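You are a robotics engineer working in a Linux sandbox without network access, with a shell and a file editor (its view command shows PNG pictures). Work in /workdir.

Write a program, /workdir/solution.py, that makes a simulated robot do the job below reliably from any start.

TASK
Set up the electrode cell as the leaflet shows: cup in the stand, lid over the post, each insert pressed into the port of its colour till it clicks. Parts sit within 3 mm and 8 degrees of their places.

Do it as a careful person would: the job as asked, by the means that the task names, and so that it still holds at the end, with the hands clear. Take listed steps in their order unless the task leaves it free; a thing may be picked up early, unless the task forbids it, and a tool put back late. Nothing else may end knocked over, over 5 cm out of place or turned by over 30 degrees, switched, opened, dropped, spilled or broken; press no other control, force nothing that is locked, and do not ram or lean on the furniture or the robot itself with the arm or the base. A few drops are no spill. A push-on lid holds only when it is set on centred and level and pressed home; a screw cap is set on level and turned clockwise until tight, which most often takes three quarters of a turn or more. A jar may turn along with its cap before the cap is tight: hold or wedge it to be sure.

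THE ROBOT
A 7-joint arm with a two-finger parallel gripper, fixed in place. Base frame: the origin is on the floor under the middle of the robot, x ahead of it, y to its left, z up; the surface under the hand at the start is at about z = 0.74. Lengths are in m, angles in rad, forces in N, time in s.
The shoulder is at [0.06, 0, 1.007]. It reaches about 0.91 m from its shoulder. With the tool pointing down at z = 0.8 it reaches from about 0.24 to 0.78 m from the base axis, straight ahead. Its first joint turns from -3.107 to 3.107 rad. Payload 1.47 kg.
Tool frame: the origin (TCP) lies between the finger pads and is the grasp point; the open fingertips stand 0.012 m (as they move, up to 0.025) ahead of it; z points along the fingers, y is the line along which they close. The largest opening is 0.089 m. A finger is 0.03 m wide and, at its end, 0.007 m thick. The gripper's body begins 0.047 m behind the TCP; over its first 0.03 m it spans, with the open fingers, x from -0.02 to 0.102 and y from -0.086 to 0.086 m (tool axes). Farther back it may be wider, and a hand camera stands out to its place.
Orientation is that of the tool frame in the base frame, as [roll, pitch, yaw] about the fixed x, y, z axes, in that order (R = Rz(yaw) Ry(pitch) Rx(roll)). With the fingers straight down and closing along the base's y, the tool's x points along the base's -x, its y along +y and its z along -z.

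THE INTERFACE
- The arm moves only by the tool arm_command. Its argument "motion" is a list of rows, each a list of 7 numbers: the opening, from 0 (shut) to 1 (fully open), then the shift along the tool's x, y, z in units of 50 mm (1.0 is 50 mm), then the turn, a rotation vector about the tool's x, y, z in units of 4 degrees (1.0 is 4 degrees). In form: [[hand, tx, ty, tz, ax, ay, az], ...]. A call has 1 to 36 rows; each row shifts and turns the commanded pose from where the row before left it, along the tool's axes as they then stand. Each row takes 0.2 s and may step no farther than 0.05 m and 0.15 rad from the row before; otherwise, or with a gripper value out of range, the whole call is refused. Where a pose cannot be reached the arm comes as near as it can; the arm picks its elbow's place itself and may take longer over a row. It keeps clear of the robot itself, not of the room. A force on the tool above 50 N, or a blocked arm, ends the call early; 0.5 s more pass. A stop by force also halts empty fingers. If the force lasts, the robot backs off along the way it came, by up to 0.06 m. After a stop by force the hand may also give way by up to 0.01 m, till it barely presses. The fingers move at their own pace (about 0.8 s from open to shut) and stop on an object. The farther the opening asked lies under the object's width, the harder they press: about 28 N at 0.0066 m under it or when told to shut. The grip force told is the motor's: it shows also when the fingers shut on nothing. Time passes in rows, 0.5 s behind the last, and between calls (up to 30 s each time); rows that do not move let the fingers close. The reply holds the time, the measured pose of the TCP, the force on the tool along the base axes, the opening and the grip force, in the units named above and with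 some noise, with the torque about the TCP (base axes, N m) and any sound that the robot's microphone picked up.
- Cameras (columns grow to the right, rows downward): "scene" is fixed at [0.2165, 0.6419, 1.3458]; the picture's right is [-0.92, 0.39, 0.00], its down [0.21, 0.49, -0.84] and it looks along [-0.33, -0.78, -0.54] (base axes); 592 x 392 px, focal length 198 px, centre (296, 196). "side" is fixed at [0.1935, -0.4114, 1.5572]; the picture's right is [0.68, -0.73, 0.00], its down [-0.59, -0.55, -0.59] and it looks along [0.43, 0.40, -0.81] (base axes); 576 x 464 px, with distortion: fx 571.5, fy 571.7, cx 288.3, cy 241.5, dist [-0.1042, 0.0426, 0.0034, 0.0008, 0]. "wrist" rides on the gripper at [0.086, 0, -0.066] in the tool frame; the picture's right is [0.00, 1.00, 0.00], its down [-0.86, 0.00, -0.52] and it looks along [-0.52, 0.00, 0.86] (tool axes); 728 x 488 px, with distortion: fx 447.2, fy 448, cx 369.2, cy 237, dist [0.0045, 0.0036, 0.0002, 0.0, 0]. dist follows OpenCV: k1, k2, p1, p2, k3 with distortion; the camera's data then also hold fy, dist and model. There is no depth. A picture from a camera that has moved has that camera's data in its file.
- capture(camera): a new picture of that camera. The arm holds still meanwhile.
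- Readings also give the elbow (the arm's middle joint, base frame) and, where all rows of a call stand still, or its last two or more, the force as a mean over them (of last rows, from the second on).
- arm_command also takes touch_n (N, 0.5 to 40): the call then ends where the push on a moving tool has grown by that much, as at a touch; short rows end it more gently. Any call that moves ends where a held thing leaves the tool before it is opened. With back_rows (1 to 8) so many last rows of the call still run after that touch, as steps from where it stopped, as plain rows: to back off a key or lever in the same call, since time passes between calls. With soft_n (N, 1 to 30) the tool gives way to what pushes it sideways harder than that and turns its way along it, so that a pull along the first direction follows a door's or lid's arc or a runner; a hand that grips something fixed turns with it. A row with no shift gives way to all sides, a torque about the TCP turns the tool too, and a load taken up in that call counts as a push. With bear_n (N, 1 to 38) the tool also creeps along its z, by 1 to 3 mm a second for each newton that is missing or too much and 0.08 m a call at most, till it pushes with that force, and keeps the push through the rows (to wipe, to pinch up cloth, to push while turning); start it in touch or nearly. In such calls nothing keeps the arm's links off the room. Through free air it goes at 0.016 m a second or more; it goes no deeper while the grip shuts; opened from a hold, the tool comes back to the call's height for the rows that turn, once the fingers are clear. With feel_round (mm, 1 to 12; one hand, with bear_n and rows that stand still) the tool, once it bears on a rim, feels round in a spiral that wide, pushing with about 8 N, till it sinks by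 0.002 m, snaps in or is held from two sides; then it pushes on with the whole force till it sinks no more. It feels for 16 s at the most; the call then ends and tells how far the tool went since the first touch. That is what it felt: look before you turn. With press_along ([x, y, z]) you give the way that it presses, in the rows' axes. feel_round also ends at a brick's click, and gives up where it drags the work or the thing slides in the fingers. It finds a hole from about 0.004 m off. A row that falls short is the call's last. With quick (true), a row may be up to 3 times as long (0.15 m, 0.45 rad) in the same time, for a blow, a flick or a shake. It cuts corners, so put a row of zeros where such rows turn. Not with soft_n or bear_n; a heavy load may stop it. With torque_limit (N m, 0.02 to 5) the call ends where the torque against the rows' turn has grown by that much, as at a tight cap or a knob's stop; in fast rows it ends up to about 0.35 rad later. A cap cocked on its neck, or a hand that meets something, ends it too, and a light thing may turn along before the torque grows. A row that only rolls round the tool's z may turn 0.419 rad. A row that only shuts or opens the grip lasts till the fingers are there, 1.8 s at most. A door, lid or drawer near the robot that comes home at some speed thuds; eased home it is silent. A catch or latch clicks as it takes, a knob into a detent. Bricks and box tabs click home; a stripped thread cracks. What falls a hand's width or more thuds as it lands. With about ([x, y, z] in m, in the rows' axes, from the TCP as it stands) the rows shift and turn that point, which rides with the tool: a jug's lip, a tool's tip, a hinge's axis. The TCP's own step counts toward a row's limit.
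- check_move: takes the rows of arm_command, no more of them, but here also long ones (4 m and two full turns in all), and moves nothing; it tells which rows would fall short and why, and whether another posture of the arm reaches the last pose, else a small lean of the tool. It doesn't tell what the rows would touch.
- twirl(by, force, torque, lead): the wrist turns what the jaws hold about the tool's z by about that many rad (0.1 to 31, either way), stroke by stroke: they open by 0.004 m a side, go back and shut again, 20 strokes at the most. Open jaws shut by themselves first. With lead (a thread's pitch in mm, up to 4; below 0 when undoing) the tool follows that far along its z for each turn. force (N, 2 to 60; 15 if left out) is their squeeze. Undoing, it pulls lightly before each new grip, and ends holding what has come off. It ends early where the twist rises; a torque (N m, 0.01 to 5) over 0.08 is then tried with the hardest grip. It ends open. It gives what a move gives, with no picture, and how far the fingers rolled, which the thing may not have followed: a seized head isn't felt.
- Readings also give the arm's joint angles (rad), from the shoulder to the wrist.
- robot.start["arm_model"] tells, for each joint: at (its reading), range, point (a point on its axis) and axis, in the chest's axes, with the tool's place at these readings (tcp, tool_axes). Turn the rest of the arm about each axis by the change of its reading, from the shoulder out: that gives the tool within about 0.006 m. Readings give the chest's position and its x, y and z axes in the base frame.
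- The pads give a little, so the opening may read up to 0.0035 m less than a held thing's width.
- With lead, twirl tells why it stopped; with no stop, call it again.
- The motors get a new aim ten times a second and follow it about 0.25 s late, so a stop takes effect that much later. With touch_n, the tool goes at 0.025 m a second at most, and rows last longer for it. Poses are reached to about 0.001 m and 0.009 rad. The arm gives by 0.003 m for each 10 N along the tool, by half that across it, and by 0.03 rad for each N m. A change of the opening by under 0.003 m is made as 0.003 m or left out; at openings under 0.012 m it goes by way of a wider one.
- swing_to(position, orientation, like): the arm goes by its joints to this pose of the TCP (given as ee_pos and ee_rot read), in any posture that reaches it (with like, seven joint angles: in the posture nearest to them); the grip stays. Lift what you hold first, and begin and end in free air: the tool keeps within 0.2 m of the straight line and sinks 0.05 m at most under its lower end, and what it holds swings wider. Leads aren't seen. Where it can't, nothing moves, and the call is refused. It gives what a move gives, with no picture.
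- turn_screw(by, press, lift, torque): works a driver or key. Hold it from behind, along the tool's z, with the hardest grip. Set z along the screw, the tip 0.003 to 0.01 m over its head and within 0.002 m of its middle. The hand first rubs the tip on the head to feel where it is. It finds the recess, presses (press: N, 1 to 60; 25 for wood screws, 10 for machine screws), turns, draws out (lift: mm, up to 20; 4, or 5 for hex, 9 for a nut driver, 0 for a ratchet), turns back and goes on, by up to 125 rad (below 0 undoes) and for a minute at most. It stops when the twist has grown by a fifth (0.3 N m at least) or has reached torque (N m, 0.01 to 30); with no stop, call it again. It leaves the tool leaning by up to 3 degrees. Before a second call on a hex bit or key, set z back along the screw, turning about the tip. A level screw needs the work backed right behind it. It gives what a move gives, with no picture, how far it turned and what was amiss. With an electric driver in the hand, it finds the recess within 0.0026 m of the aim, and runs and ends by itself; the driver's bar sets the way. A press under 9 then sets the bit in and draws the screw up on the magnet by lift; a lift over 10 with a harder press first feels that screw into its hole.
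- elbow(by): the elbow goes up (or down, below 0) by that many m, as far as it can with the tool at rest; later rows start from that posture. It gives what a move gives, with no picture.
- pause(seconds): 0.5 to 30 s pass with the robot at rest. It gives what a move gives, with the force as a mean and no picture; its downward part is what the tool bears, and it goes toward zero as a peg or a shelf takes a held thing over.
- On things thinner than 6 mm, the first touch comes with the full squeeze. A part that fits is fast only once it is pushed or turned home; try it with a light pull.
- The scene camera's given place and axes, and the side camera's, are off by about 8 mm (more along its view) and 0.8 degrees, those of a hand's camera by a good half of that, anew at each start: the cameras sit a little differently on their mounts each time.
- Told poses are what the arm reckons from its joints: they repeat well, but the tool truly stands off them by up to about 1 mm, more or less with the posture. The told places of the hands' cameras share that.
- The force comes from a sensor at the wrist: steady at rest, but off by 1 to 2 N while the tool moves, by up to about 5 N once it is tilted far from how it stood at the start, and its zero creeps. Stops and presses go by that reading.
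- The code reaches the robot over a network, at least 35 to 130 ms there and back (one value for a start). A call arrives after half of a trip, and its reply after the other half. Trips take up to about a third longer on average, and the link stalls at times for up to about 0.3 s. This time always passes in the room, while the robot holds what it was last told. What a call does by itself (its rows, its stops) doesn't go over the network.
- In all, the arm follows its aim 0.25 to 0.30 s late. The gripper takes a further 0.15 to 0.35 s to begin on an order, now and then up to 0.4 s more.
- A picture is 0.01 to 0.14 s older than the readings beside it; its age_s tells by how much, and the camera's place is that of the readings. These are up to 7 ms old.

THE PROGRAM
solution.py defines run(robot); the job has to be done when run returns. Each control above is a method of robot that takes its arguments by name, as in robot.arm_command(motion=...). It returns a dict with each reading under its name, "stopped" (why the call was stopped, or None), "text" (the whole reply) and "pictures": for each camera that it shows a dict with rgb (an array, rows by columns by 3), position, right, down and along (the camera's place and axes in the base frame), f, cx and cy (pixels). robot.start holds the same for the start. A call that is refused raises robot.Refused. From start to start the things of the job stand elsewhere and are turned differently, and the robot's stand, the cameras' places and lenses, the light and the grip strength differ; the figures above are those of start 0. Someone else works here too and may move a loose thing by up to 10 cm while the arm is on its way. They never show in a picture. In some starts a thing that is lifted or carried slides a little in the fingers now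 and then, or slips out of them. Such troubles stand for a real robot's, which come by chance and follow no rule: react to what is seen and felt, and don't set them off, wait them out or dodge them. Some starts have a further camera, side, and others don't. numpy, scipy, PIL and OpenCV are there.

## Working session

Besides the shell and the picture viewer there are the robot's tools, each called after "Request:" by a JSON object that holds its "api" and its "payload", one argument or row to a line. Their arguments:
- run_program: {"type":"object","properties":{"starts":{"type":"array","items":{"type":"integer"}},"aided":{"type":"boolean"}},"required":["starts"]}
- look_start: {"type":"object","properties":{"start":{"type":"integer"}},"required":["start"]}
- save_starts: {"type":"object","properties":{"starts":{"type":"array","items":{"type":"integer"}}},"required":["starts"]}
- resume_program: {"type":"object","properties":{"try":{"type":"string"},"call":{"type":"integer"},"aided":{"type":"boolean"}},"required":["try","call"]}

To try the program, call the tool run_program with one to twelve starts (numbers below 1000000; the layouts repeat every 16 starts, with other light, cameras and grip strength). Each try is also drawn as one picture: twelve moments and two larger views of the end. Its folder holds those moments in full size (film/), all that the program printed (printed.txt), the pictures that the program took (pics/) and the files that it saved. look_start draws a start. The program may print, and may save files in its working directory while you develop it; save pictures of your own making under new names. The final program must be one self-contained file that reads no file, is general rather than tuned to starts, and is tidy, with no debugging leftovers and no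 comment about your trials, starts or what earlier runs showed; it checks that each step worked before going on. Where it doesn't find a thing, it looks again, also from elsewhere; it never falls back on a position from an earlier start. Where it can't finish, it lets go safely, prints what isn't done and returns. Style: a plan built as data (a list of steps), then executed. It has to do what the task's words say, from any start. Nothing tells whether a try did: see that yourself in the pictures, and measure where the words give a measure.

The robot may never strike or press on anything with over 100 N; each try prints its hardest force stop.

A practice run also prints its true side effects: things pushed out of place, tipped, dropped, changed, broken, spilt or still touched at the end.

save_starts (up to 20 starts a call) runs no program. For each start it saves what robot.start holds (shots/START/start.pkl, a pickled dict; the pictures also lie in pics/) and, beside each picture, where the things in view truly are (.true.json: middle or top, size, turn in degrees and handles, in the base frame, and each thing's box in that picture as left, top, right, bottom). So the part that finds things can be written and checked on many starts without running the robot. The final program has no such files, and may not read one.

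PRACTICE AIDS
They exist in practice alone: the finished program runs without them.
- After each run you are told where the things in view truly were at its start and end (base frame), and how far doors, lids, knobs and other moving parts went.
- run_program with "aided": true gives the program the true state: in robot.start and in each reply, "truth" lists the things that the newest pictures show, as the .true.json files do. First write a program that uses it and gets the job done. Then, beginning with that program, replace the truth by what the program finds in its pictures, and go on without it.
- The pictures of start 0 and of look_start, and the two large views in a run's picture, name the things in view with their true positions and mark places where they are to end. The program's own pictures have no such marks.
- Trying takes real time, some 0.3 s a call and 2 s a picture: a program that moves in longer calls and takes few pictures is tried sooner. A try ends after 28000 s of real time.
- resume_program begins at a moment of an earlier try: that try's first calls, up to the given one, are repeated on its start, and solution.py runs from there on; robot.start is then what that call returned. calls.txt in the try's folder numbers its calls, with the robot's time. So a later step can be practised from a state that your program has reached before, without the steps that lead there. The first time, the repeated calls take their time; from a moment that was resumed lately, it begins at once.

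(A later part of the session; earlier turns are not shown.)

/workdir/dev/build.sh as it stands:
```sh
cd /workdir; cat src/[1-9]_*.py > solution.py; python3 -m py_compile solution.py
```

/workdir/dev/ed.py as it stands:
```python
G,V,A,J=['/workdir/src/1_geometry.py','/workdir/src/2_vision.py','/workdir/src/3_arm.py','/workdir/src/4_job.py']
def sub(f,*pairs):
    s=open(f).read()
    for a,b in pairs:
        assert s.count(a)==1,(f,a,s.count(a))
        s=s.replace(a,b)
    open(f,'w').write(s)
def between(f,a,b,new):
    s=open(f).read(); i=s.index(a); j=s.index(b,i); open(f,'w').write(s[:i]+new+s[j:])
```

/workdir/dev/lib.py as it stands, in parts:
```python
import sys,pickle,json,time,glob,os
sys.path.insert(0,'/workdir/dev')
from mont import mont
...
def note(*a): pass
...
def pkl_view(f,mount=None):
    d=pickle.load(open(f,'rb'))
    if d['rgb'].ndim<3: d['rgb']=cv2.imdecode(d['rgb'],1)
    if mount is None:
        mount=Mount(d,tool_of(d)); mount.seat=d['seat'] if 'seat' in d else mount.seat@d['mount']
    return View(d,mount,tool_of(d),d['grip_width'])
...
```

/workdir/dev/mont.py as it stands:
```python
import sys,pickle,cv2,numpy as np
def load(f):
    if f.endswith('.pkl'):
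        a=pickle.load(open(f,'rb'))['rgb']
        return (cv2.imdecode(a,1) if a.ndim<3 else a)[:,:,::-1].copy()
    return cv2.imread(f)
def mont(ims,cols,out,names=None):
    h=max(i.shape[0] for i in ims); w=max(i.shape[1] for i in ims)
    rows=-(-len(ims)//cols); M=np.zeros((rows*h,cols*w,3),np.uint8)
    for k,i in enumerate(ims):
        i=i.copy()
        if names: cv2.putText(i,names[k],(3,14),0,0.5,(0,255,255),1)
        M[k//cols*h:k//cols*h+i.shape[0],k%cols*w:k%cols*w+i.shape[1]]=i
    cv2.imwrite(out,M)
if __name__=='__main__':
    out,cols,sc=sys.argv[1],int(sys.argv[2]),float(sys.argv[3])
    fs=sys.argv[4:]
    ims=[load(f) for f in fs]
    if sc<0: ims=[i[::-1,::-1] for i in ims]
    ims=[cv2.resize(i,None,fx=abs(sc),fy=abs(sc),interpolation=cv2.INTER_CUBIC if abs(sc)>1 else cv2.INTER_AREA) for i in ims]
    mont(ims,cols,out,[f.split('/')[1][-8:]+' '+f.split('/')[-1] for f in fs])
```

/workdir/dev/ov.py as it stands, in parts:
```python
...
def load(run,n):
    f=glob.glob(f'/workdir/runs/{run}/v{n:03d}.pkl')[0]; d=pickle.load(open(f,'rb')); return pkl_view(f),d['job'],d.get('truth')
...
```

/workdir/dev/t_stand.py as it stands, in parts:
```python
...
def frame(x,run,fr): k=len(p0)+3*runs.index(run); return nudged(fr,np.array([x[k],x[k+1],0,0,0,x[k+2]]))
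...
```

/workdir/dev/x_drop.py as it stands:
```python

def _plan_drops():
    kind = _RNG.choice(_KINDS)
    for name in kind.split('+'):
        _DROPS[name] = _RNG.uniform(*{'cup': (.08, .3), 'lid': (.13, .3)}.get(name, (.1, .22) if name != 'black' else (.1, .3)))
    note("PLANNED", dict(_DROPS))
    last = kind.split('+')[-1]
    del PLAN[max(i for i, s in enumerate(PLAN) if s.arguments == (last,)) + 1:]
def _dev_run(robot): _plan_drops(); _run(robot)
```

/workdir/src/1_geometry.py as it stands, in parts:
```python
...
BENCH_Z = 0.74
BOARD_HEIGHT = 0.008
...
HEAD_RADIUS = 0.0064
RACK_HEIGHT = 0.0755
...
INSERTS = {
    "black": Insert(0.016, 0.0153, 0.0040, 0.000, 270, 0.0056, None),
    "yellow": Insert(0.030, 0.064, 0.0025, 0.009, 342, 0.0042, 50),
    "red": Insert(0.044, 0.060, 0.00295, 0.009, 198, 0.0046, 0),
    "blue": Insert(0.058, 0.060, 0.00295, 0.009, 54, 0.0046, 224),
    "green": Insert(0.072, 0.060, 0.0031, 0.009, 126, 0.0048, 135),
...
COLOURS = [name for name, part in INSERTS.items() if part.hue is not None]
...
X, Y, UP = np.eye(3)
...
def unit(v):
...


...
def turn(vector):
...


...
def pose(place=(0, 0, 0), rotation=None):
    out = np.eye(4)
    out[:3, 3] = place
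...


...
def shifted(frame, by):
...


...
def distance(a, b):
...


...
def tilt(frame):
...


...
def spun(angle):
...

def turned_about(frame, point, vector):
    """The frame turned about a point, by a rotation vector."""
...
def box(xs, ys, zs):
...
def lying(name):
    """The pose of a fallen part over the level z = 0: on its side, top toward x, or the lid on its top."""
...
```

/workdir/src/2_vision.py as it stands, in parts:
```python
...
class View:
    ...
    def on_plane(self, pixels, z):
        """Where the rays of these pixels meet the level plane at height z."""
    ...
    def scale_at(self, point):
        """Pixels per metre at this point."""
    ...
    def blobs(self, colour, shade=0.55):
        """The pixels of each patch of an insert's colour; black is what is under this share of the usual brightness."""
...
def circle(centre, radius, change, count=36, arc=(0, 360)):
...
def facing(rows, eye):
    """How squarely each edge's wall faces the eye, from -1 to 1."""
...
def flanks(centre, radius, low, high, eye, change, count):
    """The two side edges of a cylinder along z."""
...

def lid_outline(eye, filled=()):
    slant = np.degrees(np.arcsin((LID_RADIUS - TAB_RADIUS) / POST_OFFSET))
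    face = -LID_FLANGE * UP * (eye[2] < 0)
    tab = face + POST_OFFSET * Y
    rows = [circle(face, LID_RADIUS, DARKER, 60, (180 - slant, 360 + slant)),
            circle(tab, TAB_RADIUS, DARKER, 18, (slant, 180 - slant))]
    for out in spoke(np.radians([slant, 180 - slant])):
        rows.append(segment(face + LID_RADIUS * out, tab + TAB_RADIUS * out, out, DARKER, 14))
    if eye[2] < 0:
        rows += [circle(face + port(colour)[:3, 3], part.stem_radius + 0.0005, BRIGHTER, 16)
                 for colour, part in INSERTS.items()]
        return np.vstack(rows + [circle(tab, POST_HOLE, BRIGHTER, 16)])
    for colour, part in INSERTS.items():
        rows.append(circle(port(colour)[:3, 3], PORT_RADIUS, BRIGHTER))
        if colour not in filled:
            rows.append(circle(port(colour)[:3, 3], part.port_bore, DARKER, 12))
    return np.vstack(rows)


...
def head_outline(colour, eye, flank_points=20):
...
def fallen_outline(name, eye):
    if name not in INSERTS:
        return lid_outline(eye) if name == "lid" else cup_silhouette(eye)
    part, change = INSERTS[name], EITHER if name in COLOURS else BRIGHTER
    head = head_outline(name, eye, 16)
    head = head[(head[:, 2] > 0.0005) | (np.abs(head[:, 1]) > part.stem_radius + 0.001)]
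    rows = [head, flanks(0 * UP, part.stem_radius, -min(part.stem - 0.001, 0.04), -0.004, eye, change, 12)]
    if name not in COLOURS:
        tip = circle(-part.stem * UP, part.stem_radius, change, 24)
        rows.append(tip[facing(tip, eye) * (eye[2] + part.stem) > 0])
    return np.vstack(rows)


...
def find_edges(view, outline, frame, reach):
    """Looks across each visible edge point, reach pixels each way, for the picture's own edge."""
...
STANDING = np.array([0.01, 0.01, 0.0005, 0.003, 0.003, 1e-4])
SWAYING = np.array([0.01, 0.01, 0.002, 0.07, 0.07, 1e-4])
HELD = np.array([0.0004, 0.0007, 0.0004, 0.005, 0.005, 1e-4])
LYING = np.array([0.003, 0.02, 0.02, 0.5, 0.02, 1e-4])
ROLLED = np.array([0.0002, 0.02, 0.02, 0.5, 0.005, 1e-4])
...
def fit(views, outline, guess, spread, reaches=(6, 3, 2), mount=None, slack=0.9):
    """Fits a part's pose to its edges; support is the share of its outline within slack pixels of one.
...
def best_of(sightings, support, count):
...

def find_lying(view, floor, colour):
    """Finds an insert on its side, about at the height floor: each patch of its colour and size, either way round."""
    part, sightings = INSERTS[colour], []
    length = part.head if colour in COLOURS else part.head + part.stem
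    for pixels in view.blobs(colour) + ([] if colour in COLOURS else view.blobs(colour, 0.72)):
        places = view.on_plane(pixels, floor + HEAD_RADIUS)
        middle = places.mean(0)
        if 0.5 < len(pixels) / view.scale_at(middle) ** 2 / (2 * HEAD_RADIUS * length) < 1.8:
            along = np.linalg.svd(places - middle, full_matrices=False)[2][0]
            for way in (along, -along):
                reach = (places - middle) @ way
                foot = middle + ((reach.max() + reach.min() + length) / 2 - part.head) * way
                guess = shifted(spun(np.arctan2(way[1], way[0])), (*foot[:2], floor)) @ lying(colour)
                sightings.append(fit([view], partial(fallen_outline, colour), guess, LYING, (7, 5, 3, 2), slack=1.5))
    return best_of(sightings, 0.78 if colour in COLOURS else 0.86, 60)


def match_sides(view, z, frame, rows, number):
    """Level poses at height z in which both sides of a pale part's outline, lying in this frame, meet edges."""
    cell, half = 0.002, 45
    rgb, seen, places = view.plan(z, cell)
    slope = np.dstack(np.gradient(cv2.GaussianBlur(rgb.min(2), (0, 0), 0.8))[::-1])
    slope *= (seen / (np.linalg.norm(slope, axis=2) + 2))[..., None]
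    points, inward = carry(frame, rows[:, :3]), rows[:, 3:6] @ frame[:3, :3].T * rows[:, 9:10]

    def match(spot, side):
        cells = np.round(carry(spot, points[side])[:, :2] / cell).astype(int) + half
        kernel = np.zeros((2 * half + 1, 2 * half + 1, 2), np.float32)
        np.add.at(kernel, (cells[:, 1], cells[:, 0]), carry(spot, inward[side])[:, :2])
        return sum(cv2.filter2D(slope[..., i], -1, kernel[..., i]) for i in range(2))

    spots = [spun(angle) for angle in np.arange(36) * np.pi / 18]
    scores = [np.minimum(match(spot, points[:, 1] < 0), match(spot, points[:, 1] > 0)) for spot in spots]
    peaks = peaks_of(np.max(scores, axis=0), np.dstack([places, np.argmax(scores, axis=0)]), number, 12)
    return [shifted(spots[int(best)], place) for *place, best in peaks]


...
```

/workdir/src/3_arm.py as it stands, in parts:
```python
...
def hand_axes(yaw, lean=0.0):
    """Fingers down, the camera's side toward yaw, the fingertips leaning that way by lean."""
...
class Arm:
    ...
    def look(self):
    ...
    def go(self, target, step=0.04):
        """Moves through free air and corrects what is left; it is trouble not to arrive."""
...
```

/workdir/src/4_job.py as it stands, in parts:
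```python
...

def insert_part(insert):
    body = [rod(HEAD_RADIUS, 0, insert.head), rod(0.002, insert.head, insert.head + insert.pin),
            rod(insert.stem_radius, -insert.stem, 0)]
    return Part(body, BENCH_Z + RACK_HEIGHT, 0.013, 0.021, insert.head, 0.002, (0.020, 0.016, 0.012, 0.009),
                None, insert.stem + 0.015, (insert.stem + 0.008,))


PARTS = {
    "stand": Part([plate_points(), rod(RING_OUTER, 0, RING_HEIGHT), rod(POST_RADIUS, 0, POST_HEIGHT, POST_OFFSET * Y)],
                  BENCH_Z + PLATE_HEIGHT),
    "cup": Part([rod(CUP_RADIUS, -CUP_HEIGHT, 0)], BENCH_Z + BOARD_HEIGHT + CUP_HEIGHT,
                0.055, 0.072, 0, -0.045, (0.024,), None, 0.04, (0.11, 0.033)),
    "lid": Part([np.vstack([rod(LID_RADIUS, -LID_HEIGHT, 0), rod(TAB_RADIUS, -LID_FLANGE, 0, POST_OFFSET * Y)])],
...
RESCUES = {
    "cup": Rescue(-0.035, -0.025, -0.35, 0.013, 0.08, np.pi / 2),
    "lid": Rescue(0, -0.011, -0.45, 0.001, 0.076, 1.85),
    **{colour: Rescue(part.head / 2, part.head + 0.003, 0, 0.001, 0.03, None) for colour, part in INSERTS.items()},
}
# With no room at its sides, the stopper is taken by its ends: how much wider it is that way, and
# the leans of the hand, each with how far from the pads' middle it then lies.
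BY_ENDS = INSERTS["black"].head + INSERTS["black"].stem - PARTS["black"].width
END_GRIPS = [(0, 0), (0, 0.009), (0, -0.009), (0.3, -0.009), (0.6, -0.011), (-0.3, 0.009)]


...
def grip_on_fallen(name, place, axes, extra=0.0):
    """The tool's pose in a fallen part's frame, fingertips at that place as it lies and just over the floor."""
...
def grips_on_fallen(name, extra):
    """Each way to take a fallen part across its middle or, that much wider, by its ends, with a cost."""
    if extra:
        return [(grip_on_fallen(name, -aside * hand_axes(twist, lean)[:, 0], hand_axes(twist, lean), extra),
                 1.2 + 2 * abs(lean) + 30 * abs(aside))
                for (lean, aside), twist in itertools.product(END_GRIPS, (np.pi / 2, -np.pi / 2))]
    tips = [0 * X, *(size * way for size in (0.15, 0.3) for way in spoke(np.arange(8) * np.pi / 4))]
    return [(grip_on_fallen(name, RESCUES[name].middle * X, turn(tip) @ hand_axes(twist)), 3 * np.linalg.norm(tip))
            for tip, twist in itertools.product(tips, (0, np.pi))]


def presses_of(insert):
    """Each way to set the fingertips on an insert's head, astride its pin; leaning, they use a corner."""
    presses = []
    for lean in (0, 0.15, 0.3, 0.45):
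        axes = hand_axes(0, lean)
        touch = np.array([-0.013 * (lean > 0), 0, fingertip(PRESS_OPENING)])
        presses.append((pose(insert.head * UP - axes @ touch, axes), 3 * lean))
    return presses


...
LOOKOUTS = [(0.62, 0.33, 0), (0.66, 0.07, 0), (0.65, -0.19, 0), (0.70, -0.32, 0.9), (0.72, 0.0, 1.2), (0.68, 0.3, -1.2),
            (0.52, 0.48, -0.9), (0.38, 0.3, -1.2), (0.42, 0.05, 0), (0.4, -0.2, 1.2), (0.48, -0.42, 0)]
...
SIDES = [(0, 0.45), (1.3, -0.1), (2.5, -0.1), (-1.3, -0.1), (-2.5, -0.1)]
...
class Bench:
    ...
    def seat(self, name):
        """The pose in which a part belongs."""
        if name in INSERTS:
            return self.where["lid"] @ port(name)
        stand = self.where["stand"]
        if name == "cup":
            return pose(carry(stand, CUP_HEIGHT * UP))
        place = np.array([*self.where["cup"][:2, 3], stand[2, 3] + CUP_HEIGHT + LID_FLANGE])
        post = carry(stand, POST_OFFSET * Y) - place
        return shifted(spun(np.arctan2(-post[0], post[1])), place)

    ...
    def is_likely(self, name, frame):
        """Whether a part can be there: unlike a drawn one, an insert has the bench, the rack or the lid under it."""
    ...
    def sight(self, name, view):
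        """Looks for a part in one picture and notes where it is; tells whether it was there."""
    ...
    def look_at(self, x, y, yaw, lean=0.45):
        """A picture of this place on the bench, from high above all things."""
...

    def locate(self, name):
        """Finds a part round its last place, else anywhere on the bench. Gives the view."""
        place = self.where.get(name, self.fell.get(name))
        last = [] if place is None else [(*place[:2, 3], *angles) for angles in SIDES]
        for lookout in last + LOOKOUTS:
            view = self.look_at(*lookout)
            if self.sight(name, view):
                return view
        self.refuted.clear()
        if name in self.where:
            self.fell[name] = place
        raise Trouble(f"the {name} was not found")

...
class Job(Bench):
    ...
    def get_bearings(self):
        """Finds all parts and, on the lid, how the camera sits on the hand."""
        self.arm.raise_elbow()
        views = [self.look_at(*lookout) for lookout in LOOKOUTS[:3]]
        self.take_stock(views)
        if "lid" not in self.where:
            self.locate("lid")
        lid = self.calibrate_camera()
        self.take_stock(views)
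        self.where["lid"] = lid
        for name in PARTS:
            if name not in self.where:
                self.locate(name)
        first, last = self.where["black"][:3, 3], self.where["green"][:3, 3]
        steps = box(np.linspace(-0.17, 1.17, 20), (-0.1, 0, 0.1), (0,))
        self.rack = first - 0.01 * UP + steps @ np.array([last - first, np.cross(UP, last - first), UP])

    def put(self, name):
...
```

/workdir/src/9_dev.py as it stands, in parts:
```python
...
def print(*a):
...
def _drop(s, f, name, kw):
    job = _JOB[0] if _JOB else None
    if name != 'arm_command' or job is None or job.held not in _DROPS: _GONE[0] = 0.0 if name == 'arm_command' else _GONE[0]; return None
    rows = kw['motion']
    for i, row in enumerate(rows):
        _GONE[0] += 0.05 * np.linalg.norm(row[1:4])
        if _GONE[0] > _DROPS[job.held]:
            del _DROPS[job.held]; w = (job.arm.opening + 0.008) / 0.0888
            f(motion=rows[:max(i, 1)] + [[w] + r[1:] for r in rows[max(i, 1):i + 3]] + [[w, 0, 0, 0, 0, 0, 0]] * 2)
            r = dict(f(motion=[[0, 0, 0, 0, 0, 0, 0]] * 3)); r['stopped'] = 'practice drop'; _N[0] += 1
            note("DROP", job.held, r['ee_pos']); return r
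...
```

```bash
cd /workdir && rm -rf old/src_029 && cp -r src old/src_029 && python3 - <<'E'
import sys; sys.path.insert(0,'/workdir/dev')
from ed import *
# ---- vision
sub(V,('''def lid_outline(eye, filled=()):''','''def passing(rows, eye, low, high, radius):
    """The edge points whose line of sight passes clear of a rod along z."""
    axis = np.outer(np.linspace(low, high, 12), UP) - eye
    return rows[np.linalg.norm(np.cross(axis, unit(rows[:, None, :3] - eye)), axis=2).min(1) > radius]


def lid_outline(eye, filled=()):'''),
('''    head = head_outline(name, eye, 16)
    head = head[(head[:, 2] > 0.0005) | (np.abs(head[:, 1]) > part.stem_radius + 0.001)]
    rows = [head, flanks(0 * UP, part.stem_radius, -min(part.stem - 0.001, 0.04), -0.004, eye, change, 12)]
    if name not in COLOURS:
        tip = circle(-part.stem * UP, part.stem_radius, change, 24)
        rows.append(tip[facing(tip, eye) * (eye[2] + part.stem) > 0])
    return np.vstack(rows)
''','''    stem = flanks(0 * UP, part.stem_radius, -min(part.stem - 0.001, 0.04), -0.004, eye, change, 12)
    if name not in COLOURS:
        tip = circle(-part.stem * UP, part.stem_radius, change, 24)
        stem = np.vstack([stem, tip[facing(tip, eye) * (eye[2] + part.stem) > 0]])
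    return np.vstack([passing(head_outline(name, eye, 16), eye, -0.015, 0, part.stem_radius + 0.001),
                      passing(stem, eye, 0, part.head, HEAD_RADIUS)])
'''),
('LYING = np.array([0.003, 0.02, 0.02, 0.5, 0.02, 1e-4])','LYING = np.array([0.0001, 0.02, 0.02, 0.5, 0.02, 1e-4])'))
between(V,'def find_lying(','def match_sides(','''def find_loose(views, floor, colour):
    """Finds an insert on its side, or the stopper on its stem, on something about at the height floor.

    One pose has to fit pictures from two places: that gives the height, and no drawing passes.
    """
    view, part, guesses = views[0], INSERTS[colour], []
    length = part.head if colour in COLOURS else part.head + part.stem
    for pixels in view.blobs(colour) + ([] if colour in COLOURS else view.blobs(colour, 0.72)):
        places = view.on_plane(pixels, floor + HEAD_RADIUS)
        middle = places.mean(0)
        if not 0.3 < len(pixels) / view.scale_at(middle) ** 2 / (2 * HEAD_RADIUS * length) < 1.8:
            continue
        along = np.linalg.svd(places - middle, full_matrices=False)[2][0]
        for way in (along, -along):
            reach = (places - middle) @ way
            foot = middle + ((reach.max() + reach.min() + length) / 2 - part.head) * way
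            guess = shifted(spun(np.arctan2(way[1], way[0])), (*foot[:2], floor)) @ lying(colour)
            guesses.append((guess, LYING + (0.015, 0, 0, 0, 0, 0)))
        if colour not in COLOURS:
            foot = view.on_plane(pixels.mean(0), floor + part.stem + 0.004)[0] - 0.004 * UP
            guesses.append((pose(foot), STANDING + (0, 0, 0.015, 0, 0, 0)))
    sightings = [fit(views, partial(fallen_outline, colour), guess, spread, (7, 5, 3, 2, 2), slack=1.2)
                 for guess, spread in guesses]
    whole = [seen for seen in sightings if -0.002 < seen.frame[2, 3] - floor + 0.01 < 0.05
             and all(len(find_edges(v, partial(fallen_outline, colour), seen.frame, 2)[0]) > 35 for v in views)]
    return best_of(whole, 0.75, 0)


''')
# ---- job
sub(J,('''            if name in INSERTS:
                floors = [BENCH_Z + 0.002] + [z for _, z in chances]
                chances.insert(1, (partial(finder, spread=SWAYING), PARTS[name].rest_z))
                chances += [(partial(find_lying, colour=name), z) for z in floors]
''','''            if name in INSERTS:
                chances.insert(1, (partial(finder, spread=SWAYING), PARTS[name].rest_z))
'''),
('''    def locate(self, name):
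        """Finds a part round its last place, else anywhere on the bench. Gives the view."""
        place = self.where.get(name, self.fell.get(name))
        last = [] if place is None else [(*place[:2, 3], *angles) for angles in SIDES]
        for lookout in last + LOOKOUTS:
            view = self.look_at(*lookout)
            if self.sight(name, view):
                return view
        self.refuted.clear()
        if name in self.where:
            self.fell[name] = place
''','''    def sight_loose(self, name, view):
        """Looks for a lost insert on the bench, the rack and the lid, with a second picture from a little aside."""
        arm = self.arm
        self.where.pop(name, None)
        with suppress(Blocked):
            arm.go(turned_about(arm.aim, arm.shoulder, np.copysign(0.12, -arm.aim[1, 3]) * UP))
        views = [view, arm.look()]
        for floor in (BENCH_Z + 0.008, PARTS[name].rest_z, self.seat(name)[2, 3]):
            seen = find_loose(views, floor, name) if distance(view.camera, views[1].camera) > 0.03 else None
            note("loose", name, floor, seen)
            if seen and self.is_likely(name, seen.frame):
                self.where[name] = seen.frame
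                return True
        return False

    def locate(self, name):
        """Finds a part round its last place, else anywhere on the bench. Gives the view."""
        place = self.where.get(name, self.fell.get(name))
        last = [] if place is None else [(*place[:2, 3], *angles) for angles in SIDES]
        for lookout in last + LOOKOUTS:
            view = self.look_at(*lookout)
            if name in INSERTS and name in self.fell and self.sight_loose(name, view) or self.sight(name, view):
                return view
        self.refuted.clear()
        if last:
            self.fell[name] = place
'''),
('''        steps = box(np.linspace(-0.17, 1.17, 20), (-0.1, 0, 0.1), (0,))
        self.rack = first - 0.01 * UP + steps @ np.array([last - first, np.cross(UP, last - first), UP])
''','''        along = unit(last - first)
        self.rack = (first + last) / 2 + rack_points() @ np.array([along, np.cross(UP, along), UP])
'''),
('''def insert_part(insert):''','''def rack_points():
    """The rack's top and its base, from the middle hole; x runs along the row."""
    top = box(np.linspace(-0.098, 0.098, 20), (-0.0145, 0, 0.0145), (-0.01,))
    base = box(np.linspace(-0.105, 0.105, 25), np.linspace(-0.04, 0.04, 10), (BOARD_HEIGHT - RACK_HEIGHT,))
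    return np.vstack([top, base])


def insert_part(insert):'''),
('''# With no room at its sides, the stopper is taken by its ends: how much wider it is that way, and
# the leans of the hand, each with how far from the pads' middle it then lies.
BY_ENDS = INSERTS["black"].head + INSERTS["black"].stem - PARTS["black"].width
END_GRIPS = [(0, 0), (0, 0.009), (0, -0.009), (0.3, -0.009), (0.6, -0.011), (-0.3, 0.009)]
''','''# The leans of the hand over a fallen part, each with how far from the pads' middle the part then lies.
LOW_GRIPS = [(0, 0), (0, 0.009), (0, -0.009), (0.15, -0.003), (0.3, -0.009), (0.45, -0.011), (0.6, -0.011),
             (-0.15, 0.003), (-0.3, 0.009)]
# With no room at its sides, the stopper is taken by its ends: how much wider it is that way.
BY_ENDS = INSERTS["black"].head + INSERTS["black"].stem - PARTS["black"].width
'''))
between(J,'''    if extra:
        return [(grip_on_fallen''','def presses_of','''    middle, twists = (0, (np.pi / 2, -np.pi / 2)) if extra else (RESCUES[name].middle, (0, np.pi))
    rolls, grips = (0,) if extra or name == "lid" else (0, 0.12, -0.12, 0.24, -0.24), []
    for (lean, aside), twist, roll in itertools.product(LOW_GRIPS, twists, rolls):
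        axes = turn(roll * X) @ hand_axes(twist, lean)
        cost = 2 * abs(lean) + 30 * abs(aside) + 4 * abs(roll) + 1.2 * (extra > 0)
        grips.append((grip_on_fallen(name, middle * X - aside * axes[:, 0], axes, extra), cost))
    return grips


''')
E
python3 dev/clean.py; python3 - <<'E'
import json,glob,numpy as np
for s in (0,2,11,12,13):
    T={}
    for f in glob.glob(f'/workdir/shots/{s}/pics/*.true.json'):
        for t in json.load(open(f))['things']: T[t['name']]=t
    print(s,T['electrode holder']['size'],T['electrode holder']['centre'],T.get('counter electrode',{}).get('centre'))
E
```

```text
unused ['run']
unused local cup_outline {'_eye'}
undefined []
1661 lines
0 [0.21, 0.08, 0.076] [0.593, -0.269, 0.778] [0.593, -0.269, 0.812]
2 [0.21, 0.08, 0.076] [0.55, -0.115, 0.778] [0.55, -0.115, 0.812]
11 [0.21, 0.08, 0.076] [0.6, -0.141, 0.778] [0.6, -0.141, 0.812]
12 [0.21, 0.08, 0.076] [0.693, -0.106, 0.778] [0.693, -0.106, 0.812]
13 [0.21, 0.08, 0.076] [0.545, -0.258, 0.778] [0.545, -0.258, 0.812]
```

```bash
cd /workdir && python3 - <<'E'
import sys; sys.path.insert(0,'/workdir/dev')
from ed import *
sub(V,('-0.002 < seen.frame[2, 3] - floor + 0.01 < 0.05','-0.012 < seen.frame[2, 3] - floor < 0.04'))
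E
cat > dev/t_loose.py <<'E'
from lib import *
NAME={'black':'port stopper','yellow':'gas inlet tube','red':'counter electrode','blue':'reference electrode','green':'working electrode'}
for run,name,ns in [('029_start332','black',(115,118,121)),('029_start339','black',(118,127,130,133,136,139)),('028_start312','black',(111,114,117,120,132)),('028_start312','black',(159,162,165,168)),('029_start337','red',(194,)),('027_start301','black',(126,129))]:
    vs=[pkl_view(f'/workdir/runs/{run}/v{n:03d}.pkl') for n in ns]
    T=[t for n in ns for t in pickle.load(open(f'/workdir/runs/{run}/v{n:03d}.pkl','rb'))['truth'] if t['name']==NAME[name]]
    print(run,T[:1] and (T[0]['centre'],T[0]['tilt']))
    for i in range(len(vs)):
        for j in range(len(vs)):
            if abs(i-j)==1:
                t=time.time(); s=find_loose([vs[i],vs[j]],.748,name)
                print('  ',ns[i],ns[j],round(distance(vs[i].camera,vs[j].camera),2),s and (np.round(s.frame[:3,3]*1000,1),round(tilt(s.frame),2),round(s.support,2),s.count),round(time.time()-t,1))
E
cd dev; python3 t_loose.py
```

```text
029_start332 ([0.713, -0.008, 0.764], 0)
   115 118 0.22 (array([713.8,  -8.4, 761.5]), 0.0, 1.0, 142) 0.8
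   118 115 0.22 (array([713.8,  -8.4, 761.5]), 0.0, 1.0, 142) 0.8
   118 121 0.2 (array([713.5,  -7.3, 762.9]), 0.0, 0.99, 164) 0.8
   121 118 0.2 (array([713.5,  -7.3, 762.9]), 0.0, 0.99, 164) 1.5
029_start339 []
   118 127 0.34 None 1.0
   127 118 0.34 None 0.7
   127 130 0.23 None 0.6
   130 127 0.23 None 1.4
   130 133 0.16 None 1.5
   133 130 0.16 None 1.6
   133 136 0.37 None 1.6
   136 133 0.37 None 1.8
   136 139 0.16 None 1.8
   139 136 0.16 (array([838.8, 112.6, 771.6]), 1.58, 0.77, 142) 1.2
028_start312 ([0.702, 0.159, 0.756], 0)
   111 114 0.22 (array([702.1, 158.4, 754.7]), 0.0, 1.0, 138) 1.0
   114 111 0.22 None 1.7
   114 117 0.2 (array([701.9, 158.7, 755.3]), 0.0, 1.0, 158) 1.8
   117 114 0.2 (array([701.9, 158.7, 755.3]), 0.0, 1.0, 158) 1.6
   117 120 0.39 (array([701.7, 158.8, 754.8]), 0.0, 1.0, 161) 1.4
   120 117 0.39 (array([701.7, 158.8, 754.8]), 0.0, 1.0, 161) 2.2
   120 132 0.55 (array([701.9, 158. , 755.6]), 0.0, 0.88, 167) 2.3
   132 120 0.55 (array([701.7, 158.7, 754.4]), 0.0, 1.0, 167) 1.0
028_start312 ([0.339, 0.315, 0.756], 0)
   159 162 0.23 None 0.4
   162 159 0.23 None 0.4
   162 165 0.25 (array([339.5, 315.1, 755.2]), 0.0, 1.0, 162) 0.4
   165 162 0.25 (array([339.5, 315.1, 755.2]), 0.0, 1.0, 162) 1.0
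   165 168 0.42 (array([339.1, 315. , 754.7]), 0.0, 1.0, 162) 1.0
   168 165 0.42 (array([339.1, 315. , 754.7]), 0.0, 1.0, 162) 0.5
029_start337 ([0.678, -0.111, 0.747], 90)
027_start301 ([0.594, -0.022, 0.747], 90)
   126 129 0.24 (array([594.2, -21.7, 747.3]), 1.52, 0.79, 174) 0.5
   129 126 0.24 None 1.1
```

```bash
cd /workdir && python3 - <<'E'
import sys; sys.path.insert(0,'/workdir/dev')
from ed import *
sub(V,('return best_of(whole, 0.75, 0)','return best_of(whole, 0.75 if colour in COLOURS else 0.84, 0)'),('if not 0.3 < len(pixels)','if not 0.25 < len(pixels)'))
sub('/workdir/src/9_dev.py',("r['stopped'] = 'practice drop'","r['stopped'] = 'DROP left the tool'"))
E
python3 dev/clean.py; sh dev/build.sh; cat dev/x_drop.py >> solution.py; echo "_KINDS=['lid+black','black+yellow','black+red','black+yellow','lid+black+blue']" >> solution.py
```

```text
unused ['run']
unused local cup_outline {'_eye'}
undefined []
1661 lines
```

Request:
{"api": "run_program", "payload": {
  "starts": [340,341,342,343,344,345,346,347,348,349],
  "aided": true
}}

```text
start 340: the program ran to its end; ended at 638 s after 337 calls; force stops 0; side effects: none; picture: runs/030_start340/film.png
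truly, at the start (base frame, m): cell stand middle [0.719, 0.06, 0.797], turned -117.0 degrees; glass cell cup middle [0.643, 0.311, 0.783], turned -131.0 degrees; cell lid middle [0.635, 0.205, 0.757], turned 100.0 degrees; port stopper middle [0.619, -0.276, 0.816], turned -102.0 degrees; gas inlet tube middle [0.627, -0.24, 0.803], turned -102.0 degrees; counter electrode middle [0.634, -0.205, 0.812], turned -102.0 degrees; reference electrode middle [0.642, -0.17, 0.819], turned -102.0 degrees; working electrode middle [0.65, -0.135, 0.826], turned -102.0 degrees; cell parts board middle [0.659, 0.272, 0.744], turned -89.0 degrees
truly, at the end (base frame, m): cell stand middle [0.719, 0.06, 0.797], turned -117.0 degrees; glass cell cup middle [0.714, 0.062, 0.797], turned -130.0 degrees; cell lid middle [0.725, 0.056, 0.834], turned -115.0 degrees; port stopper middle [0.7, 0.068, 0.844], turned 104.0 degrees; gas inlet tube middle [0.703, 0.05, 0.832], turned -82.0 degrees; counter electrode middle [0.716, 0.077, 0.841], turned -79.0 degrees; reference electrode middle [0.641, -0.17, 0.819], turned -102.0 degrees; working electrode middle [0.649, -0.135, 0.827], turned -102.0 degrees; cell leaflet middle [0.92, 0.039, 0.873], turned -92.0 degrees; cell parts board middle [0.659, 0.272, 0.744], turned -89.0 degrees; electrode holder middle [0.634, -0.205, 0.778], turned -102.0 degrees
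#103 black insert in its port: the hand was stopped on its way: DROP left the tool
#252 red insert in its port: the hand was stopped on its way: DROP left the tool

start 341: the program ran to its end; ended at 330 s after 175 calls; force stops 0; side effects: none; picture: runs/030_start341/film.png
truly, at the start (base frame, m): cell stand middle [0.68, -0.026, 0.797], turned -92.0 degrees; glass cell cup middle [0.68, 0.292, 0.78], turned 8.0 degrees; cell lid middle [0.65, 0.124, 0.757], turned 1.0 degrees; port stopper middle [0.689, -0.31, 0.816], turned -80.0 degrees; gas inlet tube middle [0.683, -0.274, 0.803], turned -80.0 degrees; counter electrode middle [0.676, -0.239, 0.812], turned -80.0 degrees; reference electrode middle [0.67, -0.203, 0.819], turned -80.0 degrees; working electrode middle [0.663, -0.168, 0.827], turned -80.0 degrees; electrode holder middle [0.676, -0.239, 0.778], turned -80.0 degrees
truly, at the end (base frame, m): cell stand middle [0.68, -0.026, 0.797], turned -92.0 degrees; glass cell cup middle [0.675, -0.026, 0.797], turned 13.0 degrees; cell lid middle [0.687, -0.025, 0.834], turned -92.0 degrees; port stopper middle [0.685, -0.152, 0.755], turned -159.0 degrees; gas inlet tube middle [0.683, -0.274, 0.803], turned -80.0 degrees; counter electrode middle [0.676, -0.239, 0.812], turned -80.0 degrees; reference electrode middle [0.67, -0.203, 0.819], turned -80.0 degrees; working electrode middle [0.664, -0.168, 0.827], turned -80.0 degrees; electrode holder middle [0.676, -0.239, 0.778], turned -80.0 degrees; cell leaflet middle [0.882, 0.09, 0.873], turned -90.0 degrees; blue scrub top middle [0.897, -0.382, 0.788], its own corners (two of the hem, then the upper outer ends) [[0.803, -0.391, 0.747], [0.907, -0.363,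 0.746], [0.816, -0.512, 0.756], [0.828, -0.323, 0.745]], the middle of its top edge [1.007, -0.415, 0.749], 12% lying open; laundry basket middle [0.905, -0.405, 0.785], turned -90.0 degrees; cell parts board middle [0.628, 0.194, 0.744], turned -77.0 degrees
#89 lid over the post: the hand was stopped on its way: DROP left the tool
#130 black insert in its port: the hand was stopped on its way: DROP left the tool
#142 black insert in its port: something is in the hand's way
#146 black insert in its port: something is in the hand's way
#150 black insert in its port: something is in the hand's way
#154 black insert in its port: something is in the hand's way
#158 black insert in its port: something is in the hand's way
#163 black insert in its port: something is in the hand's way
#167 black insert in its port: something is in the hand's way
#171 black insert in its port: something is in the hand's way
#175 black insert in its port: something is in the hand's way
#175 not done: black insert in its port; black insert clicked home; yellow insert in its port; yellow insert clicked home; red insert in its port; red insert clicked home; blue insert in its port; blue insert clicked home

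start 342: the program ran to its end; ended at 531 s after 307 calls; force stops 0; side effects: none; picture: runs/030_start342/film.png
truly, at the start (base frame, m): cell stand middle [0.616, 0.096, 0.797], turned -156.0 degrees; glass cell cup middle [0.621, 0.368, 0.783], turned 9.0 degrees; cell lid middle [0.61, 0.249, 0.757], turned -93.0 degrees; port stopper middle [0.651, -0.232, 0.816], turned -98.0 degrees; gas inlet tube middle [0.656, -0.196, 0.803], turned -98.0 degrees; counter electrode middle [0.661, -0.161, 0.812], turned -98.0 degrees; reference electrode middle [0.666, -0.125, 0.819], turned -98.0 degrees; working electrode middle [0.672, -0.09, 0.827], turned -98.0 degrees; cell parts board middle [0.612, 0.291, 0.744], turned -93.0 degrees; cell leaflet middle [0.839, 0.207, 0.873], turned -95.0 degrees
truly, at the end (base frame, m): cell stand middle [0.616, 0.096, 0.797], turned -156.0 degrees; glass cell cup middle [0.614, 0.1, 0.797], turned -50.0 degrees; cell lid middle [0.619, 0.089, 0.834], turned -154.0 degrees; port stopper middle [0.606, 0.114, 0.844], turned 27.0 degrees; gas inlet tube middle [0.598, 0.098, 0.832], turned -135.0 degrees; counter electrode middle [0.624, 0.111, 0.841], turned 109.0 degrees; reference electrode middle [0.665, -0.107, 0.819], turned -132.0 degrees; working electrode middle [0.671, -0.072, 0.827], turned -156.0 degrees; cell leaflet middle [0.839, 0.207, 0.873], turned -95.0 degrees; cell parts board middle [0.612, 0.291, 0.744], turned -93.0 degrees; electrode holder middle [0.659, -0.143, 0.778], turned -99.0 degrees
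#100 black insert in its port: the hand was stopped on its way: DROP left the tool
#246 red insert in its port: the hand was stopped on its way: DROP left the tool

start 343: the program ran to its end; ended at 854 s after 444 calls; force stops 0; side effects: none; picture: runs/030_start343/film.png
truly, at the start (base frame, m): cell stand middle [0.676, 0.168, 0.797], turned 76.0 degrees; glass cell cup middle [0.653, 0.424, 0.783], turned 60.0 degrees; cell lid middle [0.555, 0.398, 0.757], turned -17.0 degrees; port stopper middle [0.627, -0.152, 0.816], turned -80.0 degrees; gas inlet tube middle [0.621, -0.117, 0.803], turned -80.0 degrees; counter electrode middle [0.615, -0.081, 0.812], turned -80.0 degrees; reference electrode middle [0.609, -0.046, 0.819], turned -80.0 degrees; working electrode middle [0.602, -0.01, 0.827], turned -80.0 degrees; electrode holder middle [0.615, -0.081, 0.778], turned -80.0 degrees
truly, at the end (base frame, m): cell stand middle [0.676, 0.168, 0.797], turned 76.0 degrees; glass cell cup middle [0.68, 0.166, 0.797], turned 31.0 degrees; cell lid middle [0.668, 0.169, 0.834], turned 74.0 degrees; port stopper middle [0.695, 0.161, 0.844], turned 122.0 degrees; gas inlet tube middle [0.689, 0.178, 0.832], turned 97.0 degrees; counter electrode middle [0.681, 0.15, 0.841], turned -97.0 degrees; reference electrode middle [0.671, 0.177, 0.848], turned 28.0 degrees; working electrode middle [0.602, -0.01, 0.827], turned -81.0 degrees; cell leaflet middle [0.875, 0.162, 0.873], turned -92.0 degrees; cell parts board middle [0.601, 0.385, 0.744], turned -96.0 degrees; electrode holder middle [0.613, -0.081, 0.778], turned -81.0 degrees
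#75 lid over the post: the hand was stopped on its way: DROP left the tool
#158 black insert in its port: the hand was stopped on its way: DROP left the tool
#360 blue insert in its port: the hand was stopped on its way: DROP left the tool

start 344: the program ran to its end; ended at 1426 s after 1005 calls; force stops 0; side effects: none; picture: runs/030_start344/film.png
truly, at the start (base frame, m): cell stand middle [0.561, -0.007, 0.797], turned 115.0 degrees; glass cell cup middle [0.536, 0.253, 0.78], turned 65.0 degrees; cell lid middle [0.649, 0.245, 0.757], turned -31.0 degrees; port stopper middle [0.583, -0.296, 0.816], turned -89.0 degrees; gas inlet tube middle [0.583, -0.26, 0.803], turned -89.0 degrees; counter electrode middle [0.582, -0.224, 0.812], turned -89.0 degrees; reference electrode middle [0.582, -0.188, 0.819], turned -89.0 degrees; working electrode middle [0.582, -0.152, 0.827], turned -89.0 degrees; electrode holder middle [0.582, -0.224, 0.778], turned -89.0 degrees; cell parts board middle [0.61, 0.21, 0.744], turned -90.0 degrees
truly, at the end (base frame, m): cell stand middle [0.561, -0.007, 0.797], turned 115.0 degrees; glass cell cup middle [0.564, -0.006, 0.797], turned 65.0 degrees; cell lid middle [0.553, -0.01, 0.834], turned 115.0 degrees; port stopper middle [0.578, 0.001, 0.844], turned 59.0 degrees; gas inlet tube middle [0.177, 0.119, 0.052], turned -148.0 degrees; counter electrode middle [0.582, -0.224, 0.812], turned -89.0 degrees; reference electrode middle [0.582, -0.188, 0.819], turned -89.0 degrees; working electrode middle [0.582, -0.152, 0.827], turned -90.0 degrees; electrode holder middle [0.582, -0.224, 0.778], turned -89.0 degrees
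#98 black insert in its port: the hand was stopped on its way: DROP left the tool
#122 black insert in its port: the hand met something on its way to the black
#245 yellow insert in its port: the hand was stopped on its way: DROP left the tool
#332 yellow insert in its port: the yellow was not found
#416 yellow insert in its port: the yellow was not found
#501 yellow insert in its port: the yellow was not found
#585 yellow insert in its port: the yellow was not found
#668 yellow insert in its port: the yellow was not found
#753 yellow insert in its port: the yellow was not found
#837 yellow insert in its port: the yellow was not found
#921 yellow insert in its port: the yellow was not found
#1005 yellow insert in its port: the yellow was not found
#1005 not done: yellow insert in its port; yellow insert clicked home

start 345: the program ran to its end; ended at 638 s after 322 calls; force stops 0; side effects: none; picture: runs/030_start345/film.png
truly, at the start (base frame, m): cell stand middle [0.604, 0.017, 0.797], turned -91.0 degrees; glass cell cup middle [0.663, 0.363, 0.783], turned 66.0 degrees; cell lid middle [0.651, 0.196, 0.758], turned -44.0 degrees; port stopper middle [0.647, -0.28, 0.816], turned -102.0 degrees; gas inlet tube middle [0.654, -0.245, 0.803], turned -102.0 degrees; counter electrode middle [0.662, -0.209, 0.812], turned -102.0 degrees; reference electrode middle [0.669, -0.174, 0.819], turned -102.0 degrees; working electrode middle [0.677, -0.139, 0.826], turned -102.0 degrees; electrode holder middle [0.662, -0.209, 0.778], turned -102.0 degrees
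truly, at the end (base frame, m): cell stand middle [0.604, 0.017, 0.797], turned -91.0 degrees; glass cell cup middle [0.599, 0.017, 0.797], turned 66.0 degrees; cell lid middle [0.611, 0.016, 0.834], turned -91.0 degrees; port stopper middle [0.583, 0.017, 0.844], turned 151.0 degrees; gas inlet tube middle [0.654, -0.244, 0.803], turned -102.0 degrees; counter electrode middle [0.661, -0.209, 0.812], turned -102.0 degrees; reference electrode middle [0.669, -0.174, 0.819], turned -102.0 degrees; working electrode middle [0.676, -0.139, 0.827], turned -102.0 degrees; electrode holder middle [0.661, -0.209, 0.778], turned -102.0 degrees; cell leaflet middle [0.898, 0.034, 0.873], turned -86.0 degrees; cell parts board middle [0.631, 0.293, 0.744], turned -95.0 degrees
#95 lid over the post: the hand was stopped on its way: DROP left the tool
#182 black insert in its port: the hand was stopped on its way: DROP left the tool
#236 black insert in its port: the fingers did not close on the black

start 346: the program ran to its end; ended at 2073 s after 1393 calls; force stops 0; side effects: cell rack tipped; picture: runs/030_start346/film.png
truly, at the start (base frame, m): cell stand middle [0.668, 0.139, 0.797], turned 67.0 degrees; glass cell cup middle [0.631, 0.46, 0.781], turned -134.0 degrees; cell lid middle [0.622, 0.308, 0.757], turned -3.0 degrees; port stopper middle [0.631, -0.134, 0.816], turned -85.0 degrees; gas inlet tube middle [0.628, -0.098, 0.803], turned -85.0 degrees; counter electrode middle [0.625, -0.062, 0.812], turned -85.0 degrees; reference electrode middle [0.621, -0.027, 0.819], turned -85.0 degrees; working electrode middle [0.618, 0.009, 0.827], turned -85.0 degrees; electrode holder middle [0.625, -0.062, 0.778], turned -85.0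 degrees; cell parts board middle [0.586, 0.354, 0.744], turned -90.0 degrees
truly, at the end (base frame, m): cell stand middle [0.668, 0.139, 0.797], turned 67.0 degrees; glass cell cup middle [0.672, 0.137, 0.797], turned -34.0 degrees; cell lid middle [0.66, 0.142, 0.834], turned 67.0 degrees; port stopper middle [0.686, 0.131, 0.844], turned -124.0 degrees; gas inlet tube middle [0.71, -0.101, 0.812], turned 113.0 degrees; counter electrode middle [0.718, -0.064, 0.82], turned -92.0 degrees; reference electrode middle [0.719, -0.028, 0.824], turned -28.0 degrees; working electrode middle [0.72, 0.008, 0.827], turned 115.0 degrees; electrode holder middle [0.686, -0.067, 0.795], turned -84.0 degrees
#105 black insert in its port: the hand was stopped on its way: DROP left the tool
#190 black insert in its port: the black was not found
#274 black insert in its port: the black was not found
#357 black insert in its port: the black was not found
#441 black insert in its port: the black was not found
#485 black insert in its port: something is in the hand's way
#488 black insert in its port: something is in the hand's way
#530 black insert in its port: the hand was stopped on its way: out of reach
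#636 yellow insert in its port: the yellow was not found
#725 yellow insert in its port: the yellow was not found
#811 yellow insert in its port: the yellow was not found
#894 yellow insert in its port: the yellow was not found
#977 yellow insert in its port: the yellow was not found
#1060 yellow insert in its port: the yellow was not found
#1143 yellow insert in its port: the yellow was not found
#1226 yellow insert in its port: the yellow was not found
#1309 yellow insert in its port: the yellow was not found
#1393 yellow insert in its port: the yellow was not found
#1393 not done: yellow insert in its port; yellow insert clicked home; red insert in its port; red insert clicked home

start 347: the program ran to its end; ended at 1678 s after 927 calls; force stops 0; side effects: none; picture: runs/030_start347/film.png
truly, at the start (base frame, m): cell stand middle [0.641, 0.092, 0.797], turned -156.0 degrees; glass cell cup middle [0.59, 0.411, 0.783], turned -99.0 degrees; cell lid middle [0.537, 0.296, 0.753], turned 83.0 degrees; port stopper middle [0.598, -0.213, 0.816], turned -92.0 degrees; gas inlet tube middle [0.599, -0.177, 0.803], turned -92.0 degrees; counter electrode middle [0.6, -0.141, 0.812], turned -92.0 degrees; reference electrode middle [0.602, -0.105, 0.819], turned -92.0 degrees; working electrode middle [0.603, -0.069, 0.827], turned -92.0 degrees
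truly, at the end (base frame, m): cell stand middle [0.641, 0.092, 0.797], turned -156.0 degrees; glass cell cup middle [0.638, 0.096, 0.797], turned -159.0 degrees; cell lid middle [0.643, 0.084, 0.834], turned -156.0 degrees; port stopper middle [0.782, -0.116, 0.747], turned 171.0 degrees; gas inlet tube middle [0.599, -0.177, 0.803], turned -92.0 degrees; counter electrode middle [0.6, -0.141, 0.812], turned -92.0 degrees; reference electrode middle [0.602, -0.105, 0.819], turned -92.0 degrees; working electrode middle [0.603, -0.069, 0.827], turned -92.0 degrees; electrode holder middle [0.6, -0.141, 0.778], turned -92.0 degrees
#74 lid over the post: the hand was stopped on its way: stopped in row 5: the held thing left the tool; the commanded pose is now the measured one
#111 lid over the post: the hand was stopped on its way: stopped in row 5: the held thing left the tool; the commanded pose is now the measured one
#175 black insert in its port: the hand was stopped on its way: DROP left the tool
#260 black insert in its port: the black was not found
#344 black insert in its port: the black was not found
#427 black insert in its port: the black was not found
#511 black insert in its port: the black was not found
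#594 black insert in its port: the black was not found
#677 black insert in its port: the black was not found
#760 black insert in its port: the black was not found
#844 black insert in its port: the black was not found
#927 black insert in its port: the black was not found
#927 not done: black insert in its port; black insert clicked home; yellow insert in its port; yellow insert clicked home

start 348: the program ran to its end; ended at 1325 s after 862 calls; force stops 0; side effects: none; picture: runs/030_start348/film.png
truly, at the start (base frame, m): cell stand middle [0.739, 0.089, 0.797], turned -82.0 degrees; glass cell cup middle [0.718, 0.329, 0.783], turned 86.0 degrees; cell lid middle [0.724, 0.227, 0.757], turned -125.0 degrees; port stopper middle [0.704, -0.178, 0.816], turned -82.0 degrees; gas inlet tube middle [0.699, -0.142, 0.803], turned -82.0 degrees; counter electrode middle [0.693, -0.106, 0.812], turned -82.0 degrees; reference electrode middle [0.688, -0.071, 0.819], turned -82.0 degrees; working electrode middle [0.683, -0.035, 0.827], turned -82.0 degrees
truly, at the end (base frame, m): cell stand middle [0.739, 0.089, 0.797], turned -82.0 degrees; glass cell cup middle [0.734, 0.087, 0.797], turned 87.0 degrees; cell lid middle [0.746, 0.089, 0.834], turned -81.0 degrees; port stopper middle [0.868, -0.066, 0.756], turned -49.0 degrees; gas inlet tube middle [0.699, -0.142, 0.803], turned -81.0 degrees; counter electrode middle [0.693, -0.106, 0.812], turned -81.0 degrees; reference electrode middle [0.688, -0.071, 0.819], turned -81.0 degrees; working electrode middle [0.683, -0.035, 0.827], turned -81.0 degrees; electrode holder middle [0.694, -0.106, 0.778], turned -81.0 degrees
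#109 black insert in its port: the hand was stopped on its way: DROP left the tool
#194 black insert in its port: the black was not found
#277 black insert in its port: the black was not found
#360 black insert in its port: the black was not found
#443 black insert in its port: the black was not found
#527 black insert in its port: the black was not found
#612 black insert in its port: the black was not found
#696 black insert in its port: the black was not found
#779 black insert in its port: the black was not found
#862 black insert in its port: the black was not found
#862 not done: black insert in its port; black insert clicked home; yellow insert in its port; yellow insert clicked home

start 349: the program ran to its end; ended at 372 s after 206 calls; force stops 0; side effects: none; picture: runs/030_start349/film.png
truly, at the start (base frame, m): cell stand middle [0.531, 0.015, 0.797], turned -108.0 degrees; glass cell cup middle [0.623, 0.297, 0.78], turned 116.0 degrees; cell lid middle [0.557, 0.197, 0.757], turned 28.0 degrees; port stopper middle [0.567, -0.327, 0.816], turned -73.0 degrees; gas inlet tube middle [0.556, -0.292, 0.803], turned -73.0 degrees; counter electrode middle [0.545, -0.258, 0.812], turned -73.0 degrees; reference electrode middle [0.535, -0.224, 0.819], turned -73.0 degrees; working electrode middle [0.524, -0.189, 0.827], turned -73.0 degrees; electrode holder middle [0.545, -0.258, 0.778], turned -73.0 degrees
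truly, at the end (base frame, m): cell stand middle [0.531, 0.015, 0.797], turned -108.0 degrees; glass cell cup middle [0.527, 0.017, 0.797], turned 117.0 degrees; cell lid middle [0.538, 0.013, 0.834], turned -109.0 degrees; port stopper middle [0.506, -0.21, 0.755], turned -74.0 degrees; gas inlet tube middle [0.556, -0.292, 0.803], turned -73.0 degrees; counter electrode middle [0.546, -0.258, 0.812], turned -73.0 degrees; reference electrode middle [0.535, -0.224, 0.819], turned -73.0 degrees; working electrode middle [0.524, -0.189, 0.827], turned -78.0 degrees; electrode holder middle [0.546, -0.258, 0.778], turned -73.0 degrees; cell leaflet middle [0.789, -0.003, 0.873], turned -82.0 degrees; blue scrub top middle [0.797, -0.382, 0.788], its own corners (two of the hem, then the upper outer ends) [[0.703, -0.391, 0.747], [0.807, -0.363, 0.746], [0.716, -0.512, 0.756], [0.728, -0.323, 0.745]], the middle of its top edge [0.907, -0.415, 0.749], 12% lying open; laundry basket middle [0.805, -0.405, 0.785], turned -90.0 degrees
#69 lid over the post: the hand was stopped on its way: stopped in row 7: the held thing left the tool; the commanded pose is now the measured one
#86 lid over the post: the hand was stopped on its way: stopped in row 4: the held thing left the tool; the commanded pose is now the measured one
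#103 lid over the post: the hand was stopped on its way: stopped in row 5: the held thing left the tool; the commanded pose is now the measured one
#144 black insert in its port: the hand was stopped on its way: DROP left the tool
#176 black insert in its port: something is in the hand's way
#179 black insert in its port: something is in the hand's way
#183 black insert in its port: something is in the hand's way
#186 black insert in its port: something is in the hand's way
#190 black insert in its port: something is in the hand's way
#193 black insert in its port: something is in the hand's way
#197 black insert in its port: something is in the hand's way
#201 black insert in its port: something is in the hand's way
#206 black insert in its port: something is in the hand's way
#206 not done: black insert in its port; black insert clicked home; yellow insert in its port; yellow insert clicked home
```

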